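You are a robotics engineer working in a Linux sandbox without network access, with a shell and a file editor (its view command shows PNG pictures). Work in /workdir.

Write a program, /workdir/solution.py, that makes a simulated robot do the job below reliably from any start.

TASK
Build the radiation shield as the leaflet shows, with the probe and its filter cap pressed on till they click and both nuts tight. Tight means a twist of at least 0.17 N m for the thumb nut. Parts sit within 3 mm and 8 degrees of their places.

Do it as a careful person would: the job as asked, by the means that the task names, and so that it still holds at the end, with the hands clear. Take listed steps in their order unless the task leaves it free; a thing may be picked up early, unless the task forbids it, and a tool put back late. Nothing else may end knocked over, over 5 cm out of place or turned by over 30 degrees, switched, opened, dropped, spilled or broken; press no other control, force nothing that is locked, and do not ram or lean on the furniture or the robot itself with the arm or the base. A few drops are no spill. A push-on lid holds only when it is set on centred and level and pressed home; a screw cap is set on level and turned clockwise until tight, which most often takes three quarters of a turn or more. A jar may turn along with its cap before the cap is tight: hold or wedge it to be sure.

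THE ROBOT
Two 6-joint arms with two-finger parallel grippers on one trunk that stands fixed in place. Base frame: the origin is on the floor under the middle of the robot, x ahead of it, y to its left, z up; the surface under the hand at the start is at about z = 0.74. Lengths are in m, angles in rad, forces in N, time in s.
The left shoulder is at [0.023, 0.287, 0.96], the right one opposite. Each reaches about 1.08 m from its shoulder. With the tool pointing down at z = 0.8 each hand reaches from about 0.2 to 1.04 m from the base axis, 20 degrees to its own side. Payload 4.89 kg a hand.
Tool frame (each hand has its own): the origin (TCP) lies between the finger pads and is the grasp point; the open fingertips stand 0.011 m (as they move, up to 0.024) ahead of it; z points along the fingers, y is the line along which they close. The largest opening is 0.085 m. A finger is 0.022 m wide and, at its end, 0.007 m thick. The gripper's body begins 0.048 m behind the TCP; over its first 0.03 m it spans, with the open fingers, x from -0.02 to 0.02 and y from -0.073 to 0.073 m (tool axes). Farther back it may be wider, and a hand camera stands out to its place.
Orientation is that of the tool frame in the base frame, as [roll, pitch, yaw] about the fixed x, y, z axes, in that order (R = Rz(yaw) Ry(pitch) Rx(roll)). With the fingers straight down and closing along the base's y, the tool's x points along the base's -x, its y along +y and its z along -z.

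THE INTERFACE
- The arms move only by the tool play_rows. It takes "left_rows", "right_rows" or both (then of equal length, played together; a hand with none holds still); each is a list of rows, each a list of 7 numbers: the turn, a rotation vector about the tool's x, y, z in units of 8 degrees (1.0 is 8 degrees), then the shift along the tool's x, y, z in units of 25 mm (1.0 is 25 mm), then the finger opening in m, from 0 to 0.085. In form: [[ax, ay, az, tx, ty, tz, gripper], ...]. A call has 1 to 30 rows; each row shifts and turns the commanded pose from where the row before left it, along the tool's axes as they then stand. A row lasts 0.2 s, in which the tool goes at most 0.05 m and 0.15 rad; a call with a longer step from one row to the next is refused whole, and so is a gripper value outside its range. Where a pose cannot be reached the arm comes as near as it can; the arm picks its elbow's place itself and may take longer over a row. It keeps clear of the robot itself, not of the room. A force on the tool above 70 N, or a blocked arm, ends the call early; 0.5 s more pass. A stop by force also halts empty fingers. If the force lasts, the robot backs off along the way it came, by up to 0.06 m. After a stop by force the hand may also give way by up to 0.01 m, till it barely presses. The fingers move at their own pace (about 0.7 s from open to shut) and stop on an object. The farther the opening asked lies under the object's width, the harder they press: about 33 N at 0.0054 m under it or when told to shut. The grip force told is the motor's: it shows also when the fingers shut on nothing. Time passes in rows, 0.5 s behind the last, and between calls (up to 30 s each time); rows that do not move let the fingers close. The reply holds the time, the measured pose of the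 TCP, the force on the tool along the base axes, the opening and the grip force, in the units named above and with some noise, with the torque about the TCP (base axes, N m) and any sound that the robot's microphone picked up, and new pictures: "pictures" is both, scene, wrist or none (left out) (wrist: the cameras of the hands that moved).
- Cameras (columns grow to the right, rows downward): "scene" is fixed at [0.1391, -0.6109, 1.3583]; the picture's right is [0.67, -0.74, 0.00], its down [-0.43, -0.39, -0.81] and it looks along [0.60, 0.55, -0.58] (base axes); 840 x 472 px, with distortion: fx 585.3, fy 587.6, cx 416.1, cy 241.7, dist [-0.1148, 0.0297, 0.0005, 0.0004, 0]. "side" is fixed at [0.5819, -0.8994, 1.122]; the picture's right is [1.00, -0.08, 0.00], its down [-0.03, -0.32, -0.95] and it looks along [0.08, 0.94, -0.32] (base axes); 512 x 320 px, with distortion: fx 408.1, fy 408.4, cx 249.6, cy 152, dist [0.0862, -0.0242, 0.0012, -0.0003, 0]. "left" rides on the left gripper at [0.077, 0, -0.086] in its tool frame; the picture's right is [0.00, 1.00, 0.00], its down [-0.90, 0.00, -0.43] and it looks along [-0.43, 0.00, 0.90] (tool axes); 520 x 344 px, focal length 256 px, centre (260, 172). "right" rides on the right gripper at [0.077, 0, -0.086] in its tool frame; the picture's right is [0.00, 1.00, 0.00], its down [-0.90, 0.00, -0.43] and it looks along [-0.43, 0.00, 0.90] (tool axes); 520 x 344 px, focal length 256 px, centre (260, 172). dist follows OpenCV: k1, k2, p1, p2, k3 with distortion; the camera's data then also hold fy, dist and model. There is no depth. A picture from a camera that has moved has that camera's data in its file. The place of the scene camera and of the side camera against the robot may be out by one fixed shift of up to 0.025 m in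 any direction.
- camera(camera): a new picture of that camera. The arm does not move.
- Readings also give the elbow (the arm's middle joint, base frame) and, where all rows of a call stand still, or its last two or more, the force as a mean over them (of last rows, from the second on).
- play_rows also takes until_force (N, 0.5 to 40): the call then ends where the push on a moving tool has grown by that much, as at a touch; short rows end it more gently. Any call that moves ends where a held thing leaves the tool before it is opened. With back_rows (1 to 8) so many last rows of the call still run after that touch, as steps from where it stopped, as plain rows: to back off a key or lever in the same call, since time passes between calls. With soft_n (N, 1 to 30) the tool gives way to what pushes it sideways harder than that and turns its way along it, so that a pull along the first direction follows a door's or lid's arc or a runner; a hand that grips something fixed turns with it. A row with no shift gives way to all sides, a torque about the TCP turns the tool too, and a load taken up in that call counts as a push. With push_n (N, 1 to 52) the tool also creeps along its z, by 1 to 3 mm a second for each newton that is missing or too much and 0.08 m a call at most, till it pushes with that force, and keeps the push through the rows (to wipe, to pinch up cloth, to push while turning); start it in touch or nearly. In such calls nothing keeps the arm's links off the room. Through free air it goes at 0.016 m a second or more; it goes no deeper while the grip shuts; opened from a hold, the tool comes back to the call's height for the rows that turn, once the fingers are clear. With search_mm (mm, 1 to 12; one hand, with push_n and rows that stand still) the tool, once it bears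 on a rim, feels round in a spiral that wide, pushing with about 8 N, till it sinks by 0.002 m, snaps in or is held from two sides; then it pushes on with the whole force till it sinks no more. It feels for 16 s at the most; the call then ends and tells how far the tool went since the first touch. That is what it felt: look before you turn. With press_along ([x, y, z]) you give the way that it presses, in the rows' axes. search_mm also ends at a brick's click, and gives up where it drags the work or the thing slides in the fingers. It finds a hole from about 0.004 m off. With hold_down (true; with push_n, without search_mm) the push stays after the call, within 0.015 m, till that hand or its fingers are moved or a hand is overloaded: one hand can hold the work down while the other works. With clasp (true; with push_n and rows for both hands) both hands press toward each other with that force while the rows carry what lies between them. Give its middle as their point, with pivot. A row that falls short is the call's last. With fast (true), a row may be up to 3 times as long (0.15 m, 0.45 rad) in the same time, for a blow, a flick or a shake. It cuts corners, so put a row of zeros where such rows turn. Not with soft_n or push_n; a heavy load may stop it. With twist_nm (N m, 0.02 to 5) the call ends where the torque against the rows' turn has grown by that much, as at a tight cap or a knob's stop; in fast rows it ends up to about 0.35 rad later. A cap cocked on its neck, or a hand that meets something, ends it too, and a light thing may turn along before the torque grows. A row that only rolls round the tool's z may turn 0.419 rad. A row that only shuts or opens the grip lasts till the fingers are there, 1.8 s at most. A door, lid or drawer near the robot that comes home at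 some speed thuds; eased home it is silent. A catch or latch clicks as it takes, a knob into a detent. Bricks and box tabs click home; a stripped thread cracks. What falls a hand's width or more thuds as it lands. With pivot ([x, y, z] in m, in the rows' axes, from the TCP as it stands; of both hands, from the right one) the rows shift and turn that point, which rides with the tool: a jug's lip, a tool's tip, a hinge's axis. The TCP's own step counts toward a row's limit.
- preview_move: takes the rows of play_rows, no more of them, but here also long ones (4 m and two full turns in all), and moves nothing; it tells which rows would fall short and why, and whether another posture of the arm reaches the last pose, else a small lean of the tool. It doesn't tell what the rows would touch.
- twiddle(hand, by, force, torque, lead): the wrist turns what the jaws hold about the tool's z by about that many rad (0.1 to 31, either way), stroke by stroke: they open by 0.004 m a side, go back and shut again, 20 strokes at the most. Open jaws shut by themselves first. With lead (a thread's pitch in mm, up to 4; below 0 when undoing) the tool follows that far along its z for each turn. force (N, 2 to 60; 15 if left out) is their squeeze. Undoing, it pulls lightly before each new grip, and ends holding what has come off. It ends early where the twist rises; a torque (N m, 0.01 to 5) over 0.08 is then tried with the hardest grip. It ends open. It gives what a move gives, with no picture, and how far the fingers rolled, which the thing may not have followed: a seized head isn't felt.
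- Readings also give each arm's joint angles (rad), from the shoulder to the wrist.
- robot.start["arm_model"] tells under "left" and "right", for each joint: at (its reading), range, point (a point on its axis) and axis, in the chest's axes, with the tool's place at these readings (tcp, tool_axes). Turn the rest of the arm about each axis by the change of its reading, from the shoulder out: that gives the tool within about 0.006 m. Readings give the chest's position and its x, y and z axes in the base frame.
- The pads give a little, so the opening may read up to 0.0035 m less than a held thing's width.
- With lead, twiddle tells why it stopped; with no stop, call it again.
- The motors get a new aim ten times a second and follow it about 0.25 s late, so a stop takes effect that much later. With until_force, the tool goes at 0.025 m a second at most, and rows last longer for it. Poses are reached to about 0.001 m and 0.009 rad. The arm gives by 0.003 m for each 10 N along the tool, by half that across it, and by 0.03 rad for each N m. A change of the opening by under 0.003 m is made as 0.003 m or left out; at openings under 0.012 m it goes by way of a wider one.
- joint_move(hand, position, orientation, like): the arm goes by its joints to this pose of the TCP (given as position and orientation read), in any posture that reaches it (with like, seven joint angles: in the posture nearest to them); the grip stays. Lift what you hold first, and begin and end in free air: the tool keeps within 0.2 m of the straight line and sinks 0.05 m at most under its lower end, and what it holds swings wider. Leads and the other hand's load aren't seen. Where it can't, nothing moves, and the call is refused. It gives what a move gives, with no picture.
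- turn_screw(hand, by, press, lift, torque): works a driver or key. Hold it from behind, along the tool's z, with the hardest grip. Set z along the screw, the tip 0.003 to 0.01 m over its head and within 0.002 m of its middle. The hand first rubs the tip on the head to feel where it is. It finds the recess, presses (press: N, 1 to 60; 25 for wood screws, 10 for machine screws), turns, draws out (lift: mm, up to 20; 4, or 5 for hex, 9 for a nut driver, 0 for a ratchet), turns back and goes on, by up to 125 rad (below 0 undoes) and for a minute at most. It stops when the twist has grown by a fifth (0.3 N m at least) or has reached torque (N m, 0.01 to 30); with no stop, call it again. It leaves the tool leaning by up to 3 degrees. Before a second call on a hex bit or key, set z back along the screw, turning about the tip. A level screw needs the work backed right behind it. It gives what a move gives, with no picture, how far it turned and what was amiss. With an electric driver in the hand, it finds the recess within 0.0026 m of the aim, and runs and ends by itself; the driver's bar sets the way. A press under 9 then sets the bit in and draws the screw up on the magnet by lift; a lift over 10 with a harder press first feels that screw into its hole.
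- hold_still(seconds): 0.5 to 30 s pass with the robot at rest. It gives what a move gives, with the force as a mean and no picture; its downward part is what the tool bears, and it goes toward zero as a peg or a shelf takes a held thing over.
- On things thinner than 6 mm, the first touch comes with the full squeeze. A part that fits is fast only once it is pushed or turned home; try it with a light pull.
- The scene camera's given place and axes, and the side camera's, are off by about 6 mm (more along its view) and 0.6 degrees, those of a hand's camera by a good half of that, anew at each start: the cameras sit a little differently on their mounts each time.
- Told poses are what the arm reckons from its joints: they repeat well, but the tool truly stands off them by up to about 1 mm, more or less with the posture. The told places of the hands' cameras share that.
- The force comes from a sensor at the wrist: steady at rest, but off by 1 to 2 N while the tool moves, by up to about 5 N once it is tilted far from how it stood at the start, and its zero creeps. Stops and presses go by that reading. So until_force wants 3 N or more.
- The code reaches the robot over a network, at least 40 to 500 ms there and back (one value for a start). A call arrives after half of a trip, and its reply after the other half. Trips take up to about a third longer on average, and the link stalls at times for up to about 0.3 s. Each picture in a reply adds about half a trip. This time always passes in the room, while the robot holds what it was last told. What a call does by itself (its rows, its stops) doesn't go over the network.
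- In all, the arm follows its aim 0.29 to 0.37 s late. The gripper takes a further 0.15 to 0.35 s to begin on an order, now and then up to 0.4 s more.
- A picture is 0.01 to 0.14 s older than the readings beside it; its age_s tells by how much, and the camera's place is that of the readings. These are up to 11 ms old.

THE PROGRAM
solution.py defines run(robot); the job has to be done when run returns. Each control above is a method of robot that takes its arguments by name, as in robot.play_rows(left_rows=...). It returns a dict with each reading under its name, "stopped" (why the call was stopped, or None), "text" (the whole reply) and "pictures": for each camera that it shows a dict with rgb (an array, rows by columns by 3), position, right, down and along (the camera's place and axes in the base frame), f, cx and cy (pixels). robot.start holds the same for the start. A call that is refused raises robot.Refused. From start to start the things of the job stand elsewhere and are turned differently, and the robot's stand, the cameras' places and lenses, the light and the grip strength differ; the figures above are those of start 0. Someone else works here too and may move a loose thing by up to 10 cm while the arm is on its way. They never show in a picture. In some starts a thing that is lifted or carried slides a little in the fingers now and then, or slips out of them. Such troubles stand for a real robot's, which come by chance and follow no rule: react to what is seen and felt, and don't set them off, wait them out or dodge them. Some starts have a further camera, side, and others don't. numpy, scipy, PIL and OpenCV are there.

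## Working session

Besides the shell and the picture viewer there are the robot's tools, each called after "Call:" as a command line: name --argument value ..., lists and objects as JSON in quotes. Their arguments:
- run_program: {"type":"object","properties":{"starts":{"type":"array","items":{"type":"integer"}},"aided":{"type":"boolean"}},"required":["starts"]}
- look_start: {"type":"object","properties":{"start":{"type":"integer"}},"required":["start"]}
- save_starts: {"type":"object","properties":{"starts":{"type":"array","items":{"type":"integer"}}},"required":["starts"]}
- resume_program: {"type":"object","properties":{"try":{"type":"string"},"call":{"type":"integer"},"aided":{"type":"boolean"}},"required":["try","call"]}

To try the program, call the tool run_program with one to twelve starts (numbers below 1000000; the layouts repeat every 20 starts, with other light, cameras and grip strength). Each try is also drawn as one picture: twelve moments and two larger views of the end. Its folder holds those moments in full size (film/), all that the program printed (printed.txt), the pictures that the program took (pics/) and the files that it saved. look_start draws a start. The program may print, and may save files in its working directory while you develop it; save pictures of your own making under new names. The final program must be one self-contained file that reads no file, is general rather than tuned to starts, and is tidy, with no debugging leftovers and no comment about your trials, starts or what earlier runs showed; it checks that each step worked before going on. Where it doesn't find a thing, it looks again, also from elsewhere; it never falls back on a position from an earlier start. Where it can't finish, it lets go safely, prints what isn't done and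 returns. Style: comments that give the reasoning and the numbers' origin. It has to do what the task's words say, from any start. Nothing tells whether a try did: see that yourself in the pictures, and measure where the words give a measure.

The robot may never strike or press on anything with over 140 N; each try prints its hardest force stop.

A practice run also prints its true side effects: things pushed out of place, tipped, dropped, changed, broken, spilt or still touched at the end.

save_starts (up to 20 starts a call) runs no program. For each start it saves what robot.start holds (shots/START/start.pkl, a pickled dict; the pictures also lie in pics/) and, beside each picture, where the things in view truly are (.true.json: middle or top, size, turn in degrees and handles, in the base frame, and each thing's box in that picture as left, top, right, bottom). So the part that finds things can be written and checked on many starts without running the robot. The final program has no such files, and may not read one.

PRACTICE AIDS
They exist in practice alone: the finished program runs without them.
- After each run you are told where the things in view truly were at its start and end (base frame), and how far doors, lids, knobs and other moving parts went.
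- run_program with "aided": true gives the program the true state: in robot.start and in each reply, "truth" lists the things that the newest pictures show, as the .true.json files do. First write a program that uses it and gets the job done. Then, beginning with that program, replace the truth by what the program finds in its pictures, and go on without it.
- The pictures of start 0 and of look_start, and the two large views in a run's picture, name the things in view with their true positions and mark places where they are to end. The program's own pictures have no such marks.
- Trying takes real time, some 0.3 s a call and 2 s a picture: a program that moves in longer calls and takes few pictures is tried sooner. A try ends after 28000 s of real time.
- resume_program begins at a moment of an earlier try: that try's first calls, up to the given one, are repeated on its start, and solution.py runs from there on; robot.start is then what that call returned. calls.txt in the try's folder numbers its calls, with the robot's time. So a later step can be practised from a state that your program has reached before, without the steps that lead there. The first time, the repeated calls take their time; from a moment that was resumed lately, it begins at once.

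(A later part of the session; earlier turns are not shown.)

```bash
cd /workdir && ls && wc -l src/*.py dev/*.py && for s in 9 10 14 3 2; do echo "=== $s"; grep -E "TRIAL|tw " runs/013_start$s/dev.txt | head -80; done
```

```text
ba.py
build.sh
dbg1.py
dbg2.py
dbg3.py
det.py
detall.sh
dev
geo.py
geo2.py
geo9.pkl
geo9lin.pkl
insp.py
lib0.py
lib1.py
mont.py
mounts.pkl
o1.txt
o2.txt
off.py
pics
plantest.py
prep.py
rl.py
runs
shots
show.py
solution.py
src
src_old0
start0
tri.py
v
   94 src/10_basics.py
  141 src/20_shapes.py
  138 src/30_arm.py
  187 src/40_views.py
  294 src/50_bench.py
  163 src/60_plans.py
  150 src/70_robot.py
  225 src/80_job.py
   27 dev/exp1.py
   54 dev/hooks.py
   15 dev/log.py
   22 dev/survey1.py
 1510 total
=== 9
 181 TRIAL spacer A4 off 0.4 [ 0.3 -0.2] depth 23.5 end [ 0.1 -0.6] base [0.1 0.2] held [-0.2 -0.2 -0.2] 5s 
 192 TRIAL spacer A4 off 0.3 [ 0.1 -0.3] depth 23.8 end [0.3 0. ] base [0.  0.1] held [-0.2 -0.2 -0.2] 5s 
 202 TRIAL spacer A4 off 1.0 [-1.   0.1] depth 23.3 end [-0.5  0.2] base [ 0.1 -0.2] held [-0.2 -0.2 -0.2] 5s 
 210 TRIAL spacer A4 off 1.7 [ 0.3 -1.6] depth 2.1 end [ 0.2 -1. ] base [-0.1  0.1] held [-0.2 -0.2 -0.2] 2s 
 220 TRIAL spacer A8 off 1.3 [-0.2 -1.3] depth 22.7 end [-0.2 -0.7] base [-0.4 -0.2] held [-0.2 -0.2 -0.2] 5s 
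 231 TRIAL spacer A8 off 1.5 [ 1.2 -0.8] depth 14.8 end [ 0.7 -0.7] base [ 0.  -0.6] held [-0.2 -0.3 -0.2] 4s 
 241 TRIAL spacer A15 off 1.2 [ 1.  -0.7] depth 23.5 end [ 0.6 -0.3] base [ 0.2 -0.9] held [-0.2 -0.2 -0.2] 5s 
 252 TRIAL spacer A15 off 1.8 [ 1.8 -0.3] depth 23.2 end [ 0.9 -0.7] base [ 0.4 -0.6] held [-0.2 -0.2 -0.2] 4s 
 260 TRIAL spacer F off 1.2 [1.1 0.3] depth 2.1 end [1.1 0.3] base [ 0.7 -1. ] held [-0.3 -0.2 -0.2] 2s 
 270 TRIAL spacer F off 1.6 [-1.3  0.9] depth 23.0 end [-1.   0.5] base [ 0.8 -0.9] held [-0.3 -0.1 -0.2] 5s 
 280 TRIAL spacer S off 1.2 [-1.2 -0. ] depth 18.5 end [-0.5  0.4] base [ 0.4 -0.9] held [-0.3 -0.1 -0.2] 4s 
 296 TRIAL spacer S off 1.5 [1.4 0.6] depth 74.5 end [ 1. -0.] base [-0.3 -0.6] held [-0.4 -0.1 -0.3] 11s right joints allow a turn about the tool's z of: [2.967, -2.967] the right tool went since the first touch: [-0.0001, -0.0005, -0.0725]
 316 TRIAL spacer S off 2.2 [2.2 0. ] depth 74.3 end [0.8 0.1] base [ 0.2 -0.7] held [-0.2 -0.1 -0.2] 11s right joints allow a turn about the tool's z of: [2.967, -2.967] the right tool went since the first touch: [-0.0009, -0.0002, -0.0731]
 337 TRIAL spacer S off 2.9 [ 1.  -2.7] depth 74.4 end [0.7 0.1] base [-0.1 -0.8] held [-0.  -0.1 -0. ] 13s right joints allow a turn about the tool's z of: [2.967, -2.967] the right tool went since the first touch: [-0.001, 0.0022, -0.0739]
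 349 TRIAL spacer end off 0.6 [-0.5 -0.1] depth 26.0 end [-0.2 -0.2] base [ 0.1 -0.7] held [-0.  -0.1 -0. ] 4s 
=== 10
 185 TRIAL louvre plate A4 off 0.1 [-0. -0.] depth 25.0 end [-0.1 -0.1] base [-0.2 -0.1] held [ 0.1 -0.2  0.1] 4s 
 196 TRIAL louvre plate A4 off 0.4 [-0.1  0.4] depth 24.6 end [-0.2  0.2] base [ 0.  -0.1] held [ 0.1 -0.2  0.1] 4s 
 204 TRIAL louvre plate A4 off 1.0 [ 0.7 -0.6] depth 0.3 end [ 0.7 -0.7] base [0. 0.] held [ 0.1 -0.2  0.1] 2s 
 214 TRIAL louvre plate A4 off 1.3 [0.4 1.2] depth 23.6 end [0.6 0.9] base [ 0.1 -0.2] held [ 0.1 -0.2  0.1] 5s 
 226 TRIAL louvre plate A8 off 1.1 [-1.1 -0.5] depth 23.1 end [-0.7  0.1] base [ 0.1 -0.2] held [ 0.  -0.2  0. ] 5s 
 237 TRIAL louvre plate A8 off 1.7 [0.8 1.5] depth 23.3 end [0.6 1.2] base [ 0.2 -0.9] held [ 0.  -0.1  0. ] 5s 
 248 TRIAL louvre plate A15 off 1.3 [-1.  -0.9] depth 14.8 end [-0.1 -0.5] base [ 0.2 -0.7] held [ 0.  -0.1  0. ] 5s 
 259 TRIAL louvre plate A15 off 1.7 [ 0.9 -1.4] depth 16.1 end [ 0.4 -0.9] base [ 0.5 -0.4] held [-0.3  0.4 -0.2] 5s 
 269 TRIAL louvre plate F off 1.4 [-1.3  0.4] depth 17.9 end [-0.4 -0.1] base [ 0.3 -0.2] held [-0.9  1.1 -0.4] 4s 
 278 TRIAL louvre plate F off 2.0 [ 1.9 -0.2] depth 1.1 end [ 2.1 -0.6] base [ 0.3 -0.2] held [-0.7  1.3 -0.2] 2s 
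 295 TRIAL louvre plate S off 1.1 [ 0.8 -0.8] depth 80.9 end [-0.   0.4] base [ 0.3 -0.2] held [-0.6  1.3 -0.1] 12s left joints allow a turn about the tool's z of: [1.92, -4.189] the left tool went since the first touch: [-0.0007, 0.0015, -0.0801]
 318 TRIAL louvre plate S off 1.4 [-0.7  1.2] depth 81.3 end [-0.3  2.8] base [ 0.3 -0.2] held [-0.5  1.2  0. ] 14s left joints allow a turn about the tool's z of: [1.745, -4.189] the left tool went since the first touch: [0.0005, 0.0017, -0.076]
 336 TRIAL louvre plate S off 1.9 [-1.7 -0.8] depth 12.7 end [-3.2  0.7] base [ 0.3 -0.2] held [-0.3  1.1  0.1] 9s left joints allow a turn about the tool's z of: [1.92, -4.014] the left tool went since the first touch: [-0.002, 0.0016, -0.0122] stopped in row 3 (left hand): it sank and bears again, or is held from two sides; the commanded pos
 360 TRIAL louvre plate S off 3.7 [ 0.2 -3.6] depth 12.1 end [-2.8  0.3] base [ 0.3 -0.2] held [-0.3  1.   0.2] 18s left joints allow a turn about the tool's z of: [1.92, -4.014] the left tool went since the first touch: [-0.0036, 0.004, -0.0115] stopped in row 3 (left hand): it sank and bears again, or is held from two sides; the commanded pos
 375 TRIAL louvre plate end off 0.2 [0.2 0. ] depth 13.2 end [-3.7  1.2] base [ 0.3 -0.2] held [-0.4  1.   0.2] 10s left joints allow a turn about the tool's z of: [1.92, -4.014] the left tool went since the first touch: [-0.0043, 0.0014, -0.0128] stopped in row 3 (left hand): it sank and bears again, or is held from two sides; the commanded po
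=== 14
 186 TRIAL probe end off 1.0 [ 0.8 -0.7] depth 6.5 end [-0.3  1.3] base [-0.  -0.3] held [0.2 0.1 0.1] 11s right joints allow a turn about the tool's z of: [1.222, -4.712] the right tool went since the first touch: [0.0, 0.0014, -0.0043] stopped in row 3 (right hand): it sank and bears again, or is held from two sides; the commanded po
 249 TRIAL filter cap A4 off 0.8 [-0.8  0. ] depth 8.8 end [-0.6 -0.5] base [0.1 0.8] held [ 0.3 -0.2  0.2] 2s 
 257 TRIAL filter cap A4 off 0.7 [0.4 0.5] depth 9.5 end [-0.   0.1] base [0.3 0.7] held [ 0.1 -0.2  0.1] 2s 
 264 TRIAL filter cap A4 off 1.0 [ 0.8 -0.5] depth 1.7 end [ 0.3 -0.6] base [0.2 0.8] held [ 0.1 -0.2  0.1] 2s 
 271 TRIAL filter cap A4 off 1.6 [-0.8 -1.4] depth 1.8 end [-0.9 -1. ] base [0.3 0.8] held [ 0.1 -0.2  0.1] 2s 
 278 TRIAL filter cap A8 off 0.8 [-0.6 -0.5] depth 10.1 end [-0.5 -0.1] base [0.4 0.4] held [ 0.1 -0.2  0.1] 2s 
 286 TRIAL filter cap A8 off 1.0 [ 0.3 -1. ] depth 10.0 end [-0.4 -0.9] base [0.3 0.6] held [ 0.2 -0.2  0.1] 2s 
 294 TRIAL filter cap A15 off 0.4 [ 0.1 -0.4] depth 9.4 end [-0.3 -0.9] base [0.1 0.6] held [0.2 0.1 0.1] 2s 
 302 TRIAL filter cap A15 off 1.7 [-1.5  0.9] depth 10.0 end [-1.6  0.1] base [0.1 0.5] held [0.1 0.1 0.1] 2s 
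 310 TRIAL filter cap F off 1.2 [-1.2  0. ] depth 9.9 end [-1.3  0.1] base [0.2 0.7] held [ 0.1 -0.2  0.1] 2s 
 318 TRIAL filter cap F off 1.3 [-0.3 -1.3] depth 9.4 end [-0.1 -1.2] base [0.4 0.5] held [-0.2  0.2 -0.1] 2s 
 326 TRIAL filter cap S off 0.9 [0.8 0.4] depth 9.7 end [0.5 0. ] base [0.5 0.6] held [-0.9 -0.3 -0.6] 2s 
 336 TRIAL filter cap S off 1.1 [-0.6 -0.9] depth 10.4 end [-1.5 -0.7] base [0.  0.7] held [-1.  -0.4 -0.7] 5s right joints allow a turn about the tool's z of: [5.934, -0.175] the right tool went since the first touch: [-0.0008, -0.0001, -0.0087] stopped in row 3 (right hand): it sank and bears again, or is held from two sides; the command
 344 TRIAL filter cap S off 1.9 [-0.1 -1.9] depth 10.0 end [-0.3 -1.7] base [0.2 0.7] held [-1.1 -0.2 -0.7] 2s 
 358 TRIAL filter cap S off 3.5 [-2.6  2.3] depth 9.8 end [0.9 0.9] base [0.2 0.7] held [-1.  -0.2 -0.7] 9s right joints allow a turn about the tool's z of: [5.934, -0.175] the right tool went since the first touch: [0.0037, -0.0013, -0.0101] stopped in row 3 (right hand): it sank and bears again, or is held from two sides; the commande
 384 TRIAL filter cap end off 0.3 [0.1 0.3] depth 10.6 end [1.3 0.9] base [0.4 0.4] held [-0.8 -0.1 -0.6] 20s right joints allow a turn about the tool's z of: [5.934, -0.175] the right tool went since the first touch: [0.0009, 0.0005, -0.0001]
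=== 3
 184 TRIAL thumb nut end off 0.6 [ 0.1 -0.5] depth 9.7 end [ 0.5 -0.6] base [-0.2 -0.1] held [-0.1 -0.1 -0.1] 3s 
 237    tw None 12.008 5 [-0.1 -0.9  1.3] 237.4
 290    tw None 12.008 5 [ 0.2 -0.2 -0.1] 290.1
 345    tw None 12.008 6 [ 1.  -0.3  0.6] 344.6
 361    tw the twist at the wrist rose to the torque asked for 1.414 3 [-0.5  0.1  2.2] 361.4
=== 2
 182 TRIAL thumb nut A4 off 0.7 [ 0.4 -0.5] depth 8.8 end [-0.2 -0.7] base [-1.1  0. ] held [ 0.6 -0.1  0.4] 3s 
 190 TRIAL thumb nut A4 off 1.0 [-0.1  1. ] depth 9.0 end [-0.1 -0.2] base [-0.8 -0.5] held [ 0.8 -0.   0.5] 3s 
 198 TRIAL thumb nut A4 off 0.6 [ 0.3 -0.5] depth 8.9 end [-0.5 -0.2] base [-1.1 -0.7] held [ 0.8 -0.1  0.5] 3s 
 210 TRIAL thumb nut S off 2.2 [2.1 0.6] depth 8.8 end [-0.8 -0. ] base [-1.1 -0.9] held [ 0.8 -0.1  0.5] 7s right joints allow a turn about the tool's z of: [2.967, -2.967] the right tool went since the first touch: [-0.0028, -0.0005, -0.0092] stopped in row 3 (right hand): it sank and bears again, or is held from two sides; the command
 222 TRIAL thumb nut S off 2.3 [-1.8 -1.5] depth 9.0 end [-1.4 -0.4] base [-1.2 -0.9] held [ 0.9 -0.1  0.6] 7s right joints allow a turn about the tool's z of: [2.967, -2.967] the right tool went since the first touch: [0.0007, 0.0008, -0.0084] stopped in row 3 (right hand): it sank and bears again, or is held from two sides; the commanded
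 236 TRIAL thumb nut end off 0.2 [0.1 0.1] depth 8.8 end [-0.7  0.1] base [-1.  -0.6] held [ 0.9 -0.1  0.6] 9s right joints allow a turn about the tool's z of: [2.967, -2.967] the right tool went since the first touch: [0.0001, 0.0003, 0.0] stopped in row 3 (right hand): it sank and bears again, or is held from two sides; the commanded pos
 291    tw None 12.008 5 [-0.5 -0.5  1.2] 291.3
 345    tw None 12.008 5 [-0.4 -1.  -0. ] 345.1
 401    tw None 12.008 6 [-0.   0.1  2.5] 401.4
 417    tw the twist at the wrist rose to the torque asked for 1.326 3 [-0.9  0.1  2.2] 416.9
 450 TRIAL thumb nut A4 off 0.3 [ 0.3 -0. ] depth 8.6 end [0.3 0.4] base [0.9 0.7] held [-0.  0. -0.] 3s 
 456 TRIAL thumb nut A4 off 0.5 [ 0.4 -0.1] depth 0.5 end [-0.1 -0.1] base [1.7 1.6] held [ 0.1 -0.   0. ] 2s 
 463 TRIAL thumb nut A4 off 1.2 [0.3 1.2] depth 0.2 end [0.1 0.6] base [1.7 1.4] held [ 0. -0.  0.] 2s 
 471 TRIAL thumb nut S off 1.0 [-0.8 -0.6] depth 8.5 end [-0.4 -0.1] base [1.7 1.6] held [ 0.  -0.1  0. ] 3s 
 482 TRIAL thumb nut S off 2.5 [-2.  -1.5] depth 8.3 end [-1.  0.] base [1.1 1.3] held [-0.1 -0.1 -0.1] 6s right joints allow a turn about the tool's z of: [3.142, -2.967] the right tool went since the first touch: [0.0006, 0.0011, -0.0086] stopped in row 3 (right hand): it sank and bears again, or is held from two sides; the commanded
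 490 TRIAL thumb nut end off 0.3 [-0.3  0.2] depth 8.1 end [-0.1  0.3] base [0.3 1.3] held [-0.1 -0.1 -0.1] 3s 
 545    tw None 12.008 5 [0.7 1.5 1.7] 544.6
 597    tw None 12.008 5 [0.4 1.4 0.7] 596.8
 650    tw None 12.008 6 [-0.1  0.7  1.1] 650.5
 667    tw the twist at the wrist rose to the torque asked for 1.309 3 [0.9 1.3 2.5] 666.9
```

```bash
cd /workdir && cat src/10_basics.py src/20_shapes.py src/30_arm.py
```

```text
import collections
import functools
import itertools

import cv2
import numpy as np
from scipy.spatial.transform import Rotation

MM = 0.001
DEG = np.pi / 180
AHEAD, LEFT, UP = np.eye(3)


# ---------------------------------------------------------------------------------------------
# Geometry
# ---------------------------------------------------------------------------------------------

def dot(a, b):
    return np.einsum("...i,...i", a, b)


def norm(v):
    return np.sqrt(dot(v, v))


def unit(v):
    v = np.asarray(v, float)
    return v / np.maximum(norm(v), 1e-12)[..., None]


def cross(a, b):
    return np.array([a[1] * b[2] - a[2] * b[1], a[2] * b[0] - a[0] * b[2],
                     a[0] * b[1] - a[1] * b[0]])


def turn(vector):
    return cv2.Rodrigues(np.asarray(vector, float))[0]


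def turn_vector(matrix):
    return Rotation.from_matrix(matrix).as_rotvec()


def heading(angle):
    return np.array([np.cos(angle), np.sin(angle), 0 * angle]).T


def bearing(v):
    return np.arctan2(v[1], v[0])


def wrap(angle, period=2 * np.pi):
    return (angle + period / 2) % period - period / 2


def angle_between(a, b):
    return np.arccos(np.clip(unit(a) @ unit(b), -1, 1))


def swing(a, b):
    """The shortest turn that takes direction a to direction b."""
    axis = cross(a, b)
    if norm(axis) < 1e-9:
        axis = cross(a, AHEAD if abs(a[0]) < 0.9 else LEFT)
    return turn(unit(axis) * angle_between(a, b))


class Pose:
    """A place p and axes R. Poses chain with @, and pose(points) carries points outward."""

    def __init__(self, p=(0, 0, 0), R=np.eye(3)):
        self.p, self.R = np.array(p, float), np.array(R, float)

    def __call__(self, points):
        return np.asarray(points) @ self.R.T + self.p

    def __matmul__(self, other):
        return Pose(self(other.p), self.R @ other.R)

    @property
    def z(self):
        return self.R[:, 2]

    def inverse(self):
        return Pose(-self.p @ self.R, self.R.T)

    def local(self, points):
        return (np.asarray(points) - self.p) @ self.R

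    def shifted(self, by):
        return Pose(self.p + by, self.R)

    def turned(self, matrix, about):
        return Pose(about + matrix @ (self.p - about), matrix @ self.R)
# ---------------------------------------------------------------------------------------------
# The kit's shapes
# ---------------------------------------------------------------------------------------------

def lathe(outline, creases=(), at=(0, 0)):
    """The faces of a turned solid, as rows of x, y, r0, h0, r1, h1, the normal, the normal of the
    face before, and whether the corner between them shows by shading and not only as a contour.

    The outline is (radius, height) in mm, from the foot outward and upward.
    """
    first = np.array(outline, float) * MM
    last = np.roll(first, -1, axis=0)
    normals = unit((last - first) @ [[0, -1], [1, 0]])
    return np.c_[0 * first + np.array(at) * MM, first, last, normals, np.roll(normals, 1, axis=0),
                 np.isin(range(len(first)), creases)]


def circle(radius, spacing):
    """Outward directions round a level circle."""
    return heading(np.linspace(0, 2 * np.pi, max(12, int(2 * np.pi * radius / spacing)), False))


class Shape:
    """A part made of turned solids, with the rims (x, y, height, radius) of holes drilled in it.

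    The fingers hold it on a wall: (distance of its middle from the axis, width, from, to height).
    """

    def __init__(self, name, colour, solids, wall=(), rims=()):
        self.name, self.colour, self.faces = name, colour, np.vstack(solids)
        self.wall, self.rims = np.array(wall) * MM, np.array(rims) * MM
        self.radius = (norm(self.faces[:, :2]) + self.faces[:, 2]).max()
        self.height = self.faces[:, 3].max()
        self.bulk = np.hypot(self.radius, self.height / 2)

    @functools.lru_cache(maxsize=None)
    def skin(self, spacing):
        """Points all over the surface."""
        return np.vstack([(x, y, h) + r * circle(r, spacing)
                          for (x, y), a, b in self.faces[:, :6].reshape(-1, 3, 2)
                          for r, h in np.linspace(a, b, int(norm(b - a) / spacing) + 1, False)])

    @functools.lru_cache(maxsize=None)
    def corners(self, spacing):
        """Points round all corners, with their tangents, both faces' normals and their kind."""
        rims = [(x, y, r, h, r, h, 0, 1, 0, 1, True) for x, y, h, r in self.rims]
        rows = []
        for x, y, r, h, _, _, out, up, out_before, up_before, crease in [*self.faces, *rims]:
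            convex = out_before * up > up_before * out
            rows += [(*((x, y, h) + r * way), *cross(UP, way), *(out * way + up * UP),
                      *(out_before * way + up_before * UP), convex, crease)
                     for way in circle(r, spacing) if r > 0]
        return np.split(np.array(rows), (3, 6, 9, 12), axis=1)

    @functools.lru_cache(maxsize=None)
    def flanks(self, spacing):
        """Steps along the outward faces, for each side: x, y, radius, height, normal and side."""
        return np.array([(*at, *step, *normal, side)
                         for at, a, b, normal in self.faces[:, :8].reshape(-1, 4, 2)
                         for step in np.linspace(a, b, 2 * int(norm(b - a) / spacing) + 1)[1::2]
                         for side in (-1, 1) if normal[0] > 0]).T

    def edges(self, eye, spacing):
        """Points and tangents of the edges that can be seen from the eye."""
        points, tangents, after, before, kind = self.corners(spacing)
        one, other = dot(eye - points, after) > 0, dot(eye - points, before) > 0
        facing = np.where(one != other, kind[:, 0], one * kind[:, 1]) > 0
        # A flank's contour runs where the sight grazes it.
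        x, y, r, h, out, up, side = self.flanks(spacing)
        toward = eye[0] - x + 1j * (eye[1] - y)
        grazing = (r - up / out * (eye[2] - h)) / (abs(toward) + 1e-9)
        way = heading(np.angle(toward) + side * np.arccos(np.clip(grazing, -1, 1)))
        out, up = out[:, None], up[:, None]
        facing = np.r_[facing, abs(grazing) < 1]
        points = np.vstack([points, np.stack([x, y, h], 1) + r[:, None] * way])[facing]
        tangents = np.vstack([tangents, out * UP - up * way])[facing]
        normals = np.vstack([unit(after + before), out * way + up * UP])[facing]
        shows = ~self.hides(points + 0.2 * MM * normals, eye)
        return points[shows], tangents[shows]

    def hides(self, points, eye):
        """Whether the way from each point to the eye crosses one of the faces."""
        x, y, r0, h0, r1, h1 = self.faces[:, :6].T[..., None]
        (px, py, pz), (wx, wy, wz) = points.T, (eye - points).T
        # The squared distance from the axis is a t^2 + 2 b t + c, at the share t of the way.
        a, b, c = wx ** 2 + wy ** 2, (px - x) * wx + (py - y) * wy, (px - x) ** 2 + (py - y) ** 2
        with np.errstate(all="ignore"):
            t = (h0 - pz) / wz
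            r = np.sqrt((a * t + 2 * b) * t + c)
            hidden = (h0 == h1) & (t > 0) & (t < 1) & ((r - r0) * (r - r1) < 0)
            slope = (r1 - r0) / (h1 - h0)
            r, dr = r0 + slope * (pz - h0), slope * wz
            a, b, c = a - dr ** 2, b - r * dr, c - r ** 2
            root = np.sqrt(b ** 2 - a * c)
            for t in ((-b - root) / a, (-b + root) / a):
                hidden |= (t > 0) & (t < 1) & ((pz + t * wz - h0) * (pz + t * wz - h1) < 0)
        return hidden.any(0)


# The kit's dimensions, measured in close pictures. Each part stands as it does in the shield.
ROD_OFFSET, ROD_LENGTH = 33 * MM, 100 * MM
DISH = [(43, 11.5), (53.4, 7), (53.4, 0), (55.4, 0), (55.4, 9.3), (44, 14.2)]
ROD_HOLES = [(0, 33, 14.2, 3.5), (0, -33, 14.2, 3.5)]
ROD = [(0, 0), (2.9, 0), (2.9, 98.5), (1.7, 100), (0, 100)]

SPACER = Shape("spacer", "dark", [lathe([(3.7, 0), (7, 0), (7, 14), (3.7, 14)], (0, 1, 2, 3))],
               (0, 14, 0, 14))
PLATE = Shape("louvre plate", "grey",
              [lathe([(19.7, 14.2), (19.7, 4.3), (22, 4.3), (22, 11.5), *DISH], (0, 8))],
              (35.8, 39, 4.3, 9.3), ROD_HOLES)
ROOF = Shape("roof", "grey",
             [lathe([(0, 11.5), *DISH, (9, 14.2), (9, 26), (7, 28), (0, 28)], (5,))],
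             (0, 19, 16, 26), ROD_HOLES)
PROBE = Shape("probe", "blue",
              [lathe([(0, 0), (5, 0), (6, 1), (6, 10.5), (8, 10.5), (8, 37.2), (7, 38.2), (3, 38.2),
                      (3, 49.3), (2.2, 50.1), (0, 50.1)], (3, 4))],
              (0, 16, 18, 37))
CAP = Shape("filter cap", "brass",
            [lathe([(0, 12), (3.8, 12), (3.8, 1.5), (5.3, 0), (8, 0), (8, 18), (6, 20), (0, 20)],
                   (2, 3))],
            (0, 16, 2, 18))
NUT = Shape("thumb nut", "brass",
            [lathe([(3.2, 0), (7.3, 0), (7.3, 9), (12.6, 9), (12.6, 20), (3.2, 20)], (0, 4, 5))],
            (0, 24.5, 9, 20))
RING = Shape("probe stand", "grey",
             [lathe([(6.8, 0), (12, 0), (12, 12), (7.8, 12), (6.8, 11)], (2, 3))])
BASE = Shape("base", "grey",
             [lathe([(6.4, 0), (11, 0), (11, 12), (7.4, 12), (6.4, 11)], (2, 3)),
              lathe(ROD, at=(0, 33)), lathe(ROD, at=(0, -33))])
DISCS = (PLATE, ROOF)


class Thing:
    """A shape at a pose. The pose's origin is the part's foot and its z the part's axis."""

    def __init__(self, shape, pose):
        self.shape, self.pose = shape, pose

    @property
    def middle(self):
        return self.pose(self.shape.height / 2 * UP)
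# ---------------------------------------------------------------------------------------------
# The arms and their cameras
# ---------------------------------------------------------------------------------------------

class Trouble(Exception):
    """A step did not work out."""


WIDEST = 0.085

# The hand camera's told place on the tool. Its axes are the picture's right, down and along.
TOLD_MOUNT = Pose((0.077, 0, -0.086),
                  turn(-np.arcsin(0.4302) * LEFT) @ turn(90 * DEG * UP))


def fingertip(opening):
    """How far the fingertips stand ahead of the TCP: they swing on links of 57.5 mm."""
    return np.sqrt(0.0575 ** 2 - (opening / 2 - 0.0055) ** 2) - 0.033


def tool_axes(facing, tilt=0.0):
    """Fingers down with the camera looking toward facing; tilt swings the fingers that way too."""
    return turn(facing * UP) @ turn((np.pi - tilt) * LEFT)


class Arm:
    """One arm: its kinematics, its moves and its last readings."""

    # Link lengths, from robot.start["arm_model"].
    UPPER, FORE, OFFSET, WRIST, HAND = 0.425, 0.392, 0.134, 0.1, 0.242

    def __init__(self, robot, side):
        self.robot, self.side = robot, side
        self.inward = 1 if side == "right" else -1
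        self.shoulder = np.array([0.06, -0.42 * self.inward, 0.96])
        self.parked = Pose((0.36, -0.55 * self.inward, 1.05), tool_axes(0))
        self.mount, self.bias = TOLD_MOUNT, np.zeros(3)
        self.reply = robot.start
        self.aim = self.pose
        self.opening = min(self.width, WIDEST)

    def reading(self, name):
        return np.array(self.reply[f"{self.side}_{name}"])

    @property
    def pose(self):
        axes = Rotation.from_euler("xyz", self.reading("orientation")).as_matrix()
        return Pose(self.reading("position") + self.bias, axes)

    @property
    def width(self):
        return float(self.reading("width"))

    def wrist(self, p, z):
        """For a TCP and tool axis: the wrist's link, and its joints from the hand inward."""
        centre = p - self.HAND * z
        way = centre - self.shoulder
        swivel = bearing(way) - self.inward * np.arcsin(min(1, self.OFFSET / norm(way[:2])))
        across = heading(swivel + np.pi / 2)
        link = unit(cross(z, across))
        knuckle = centre - self.WRIST * link
        return link, np.array([centre, knuckle, knuckle - self.inward * self.OFFSET * across])

    def roll(self, pose):
        """The last joint's angle; at 0 the camera is on the side of the arm's own base."""
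        link = self.wrist(pose.p, pose.z)[0]
        return np.arctan2(link @ pose.R[:, 1], -link @ pose.R[:, 0])

    def rolled(self, p, z, roll):
        x = turn(roll * z) @ -self.wrist(p, z)[0]
        return Pose(p, np.c_[x, cross(z, x), z])

    def reaches(self, pose):
        """A quick test with some room to the joints' ends; preview has the last word."""
        _, (_, knuckle, forearm_end) = self.wrist(pose.p, pose.z)
        over_trunk = min(knuckle[0], forearm_end[0]) < 0.2 and knuckle[2] < 0.87
        wrist_straight = abs(unit(knuckle - forearm_end) @ pose.z) > 0.92
        return (0.17 < norm(forearm_end - self.shoulder) < self.UPPER + self.FORE - 0.012
                and abs(self.roll(pose)) < 2.95 and not over_trunk and not wrist_straight)

    def path(self, start, end, step=0.045, bend=0.14):
        """One pose a row. The roll goes the way that the last joint allows, not the short one."""
        rolls = self.roll(start), self.roll(end)
        lean = turn_vector(swing(start.z, end.z))
        count = int(norm(end.p - start.p) / step) + 1
        while True:
            poses = [self.rolled(start.p + t * (end.p - start.p), turn(t * lean) @ start.z,
                                 np.interp(t, (0, 1), rolls))
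                     for t in np.linspace(0, 1, count + 1)]
            most = max(norm(turn_vector(a.R.T @ b.R)) for a, b in zip(poses, poses[1:]))
            if most <= bend:
                return poses[1:]
            if count > 150:
                raise Trouble("the wrist would have to flip")
            count = int(count * most / bend) + 1

    def rows(self, poses):
        steps = [a.inverse() @ b for a, b in zip([self.aim] + poses, poses)]
        rows = [[*turn_vector(s.R) / (8 * DEG), *s.p / 0.025, self.opening] for s in steps]
        return {f"{self.side}_rows": np.array(rows).tolist()}

    def previews(self, poses):
        """Whether the robot itself finds all these poses in reach, one after the other."""
        return "would fall short" not in self.robot.preview_move(**self.rows(poses))["text"]

    def play(self, poses, pictures=None, **options):
        """Runs the poses as rows and tells why they were stopped, if they were."""
        for first in range(0, len(poses), 30):
            batch = poses[first:first + 30]
            if pictures and first + 30 >= len(poses):
                options["pictures"] = pictures
            self.reply = self.robot.play_rows(**self.rows(batch), **options)
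            stopped, short = self.reply["stopped"], "out of reach" in self.reply["text"]
            # Rows are relative to a commanded pose that is never told. The arm lands about 0.5 mm
            # beside it, so readings only nudge its estimate, unless the robot has set it anew.
            anew = stopped or short or {"push_n", "soft_n"} & set(options)
            gain, pose = 1.0 if anew else 0.4, self.pose
            self.aim = Pose(batch[-1].p + gain * (pose.p - batch[-1].p),
                            turn(gain * turn_vector(pose.R @ batch[-1].R.T)) @ batch[-1].R)
            if stopped or short:
                return stopped
        return None

    def move(self, pose, step=0.045, rest=0, **options):
        return self.play(self.path(self.aim, pose, step) + [pose] * rest, **options)

    def lower(self, pose, force=4.0, step=2 * MM):
        """Feels its way toward the pose, and tells how far over it the tool has stopped."""
        stopped = self.move(pose, step, until_force=force)
        return max(0.0, self.pose.p[2] - pose.p[2]) if stopped else 0.0

    def set_opening(self, opening):
        self.opening = float(np.clip(opening, 0, WIDEST))
        self.play([self.aim])

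    def looking_at(self, point, distance, axes):
        """The tool pose with these axes that has the point in the middle of the picture."""
        return Pose(point - axes @ self.mount(distance * UP), axes)
```

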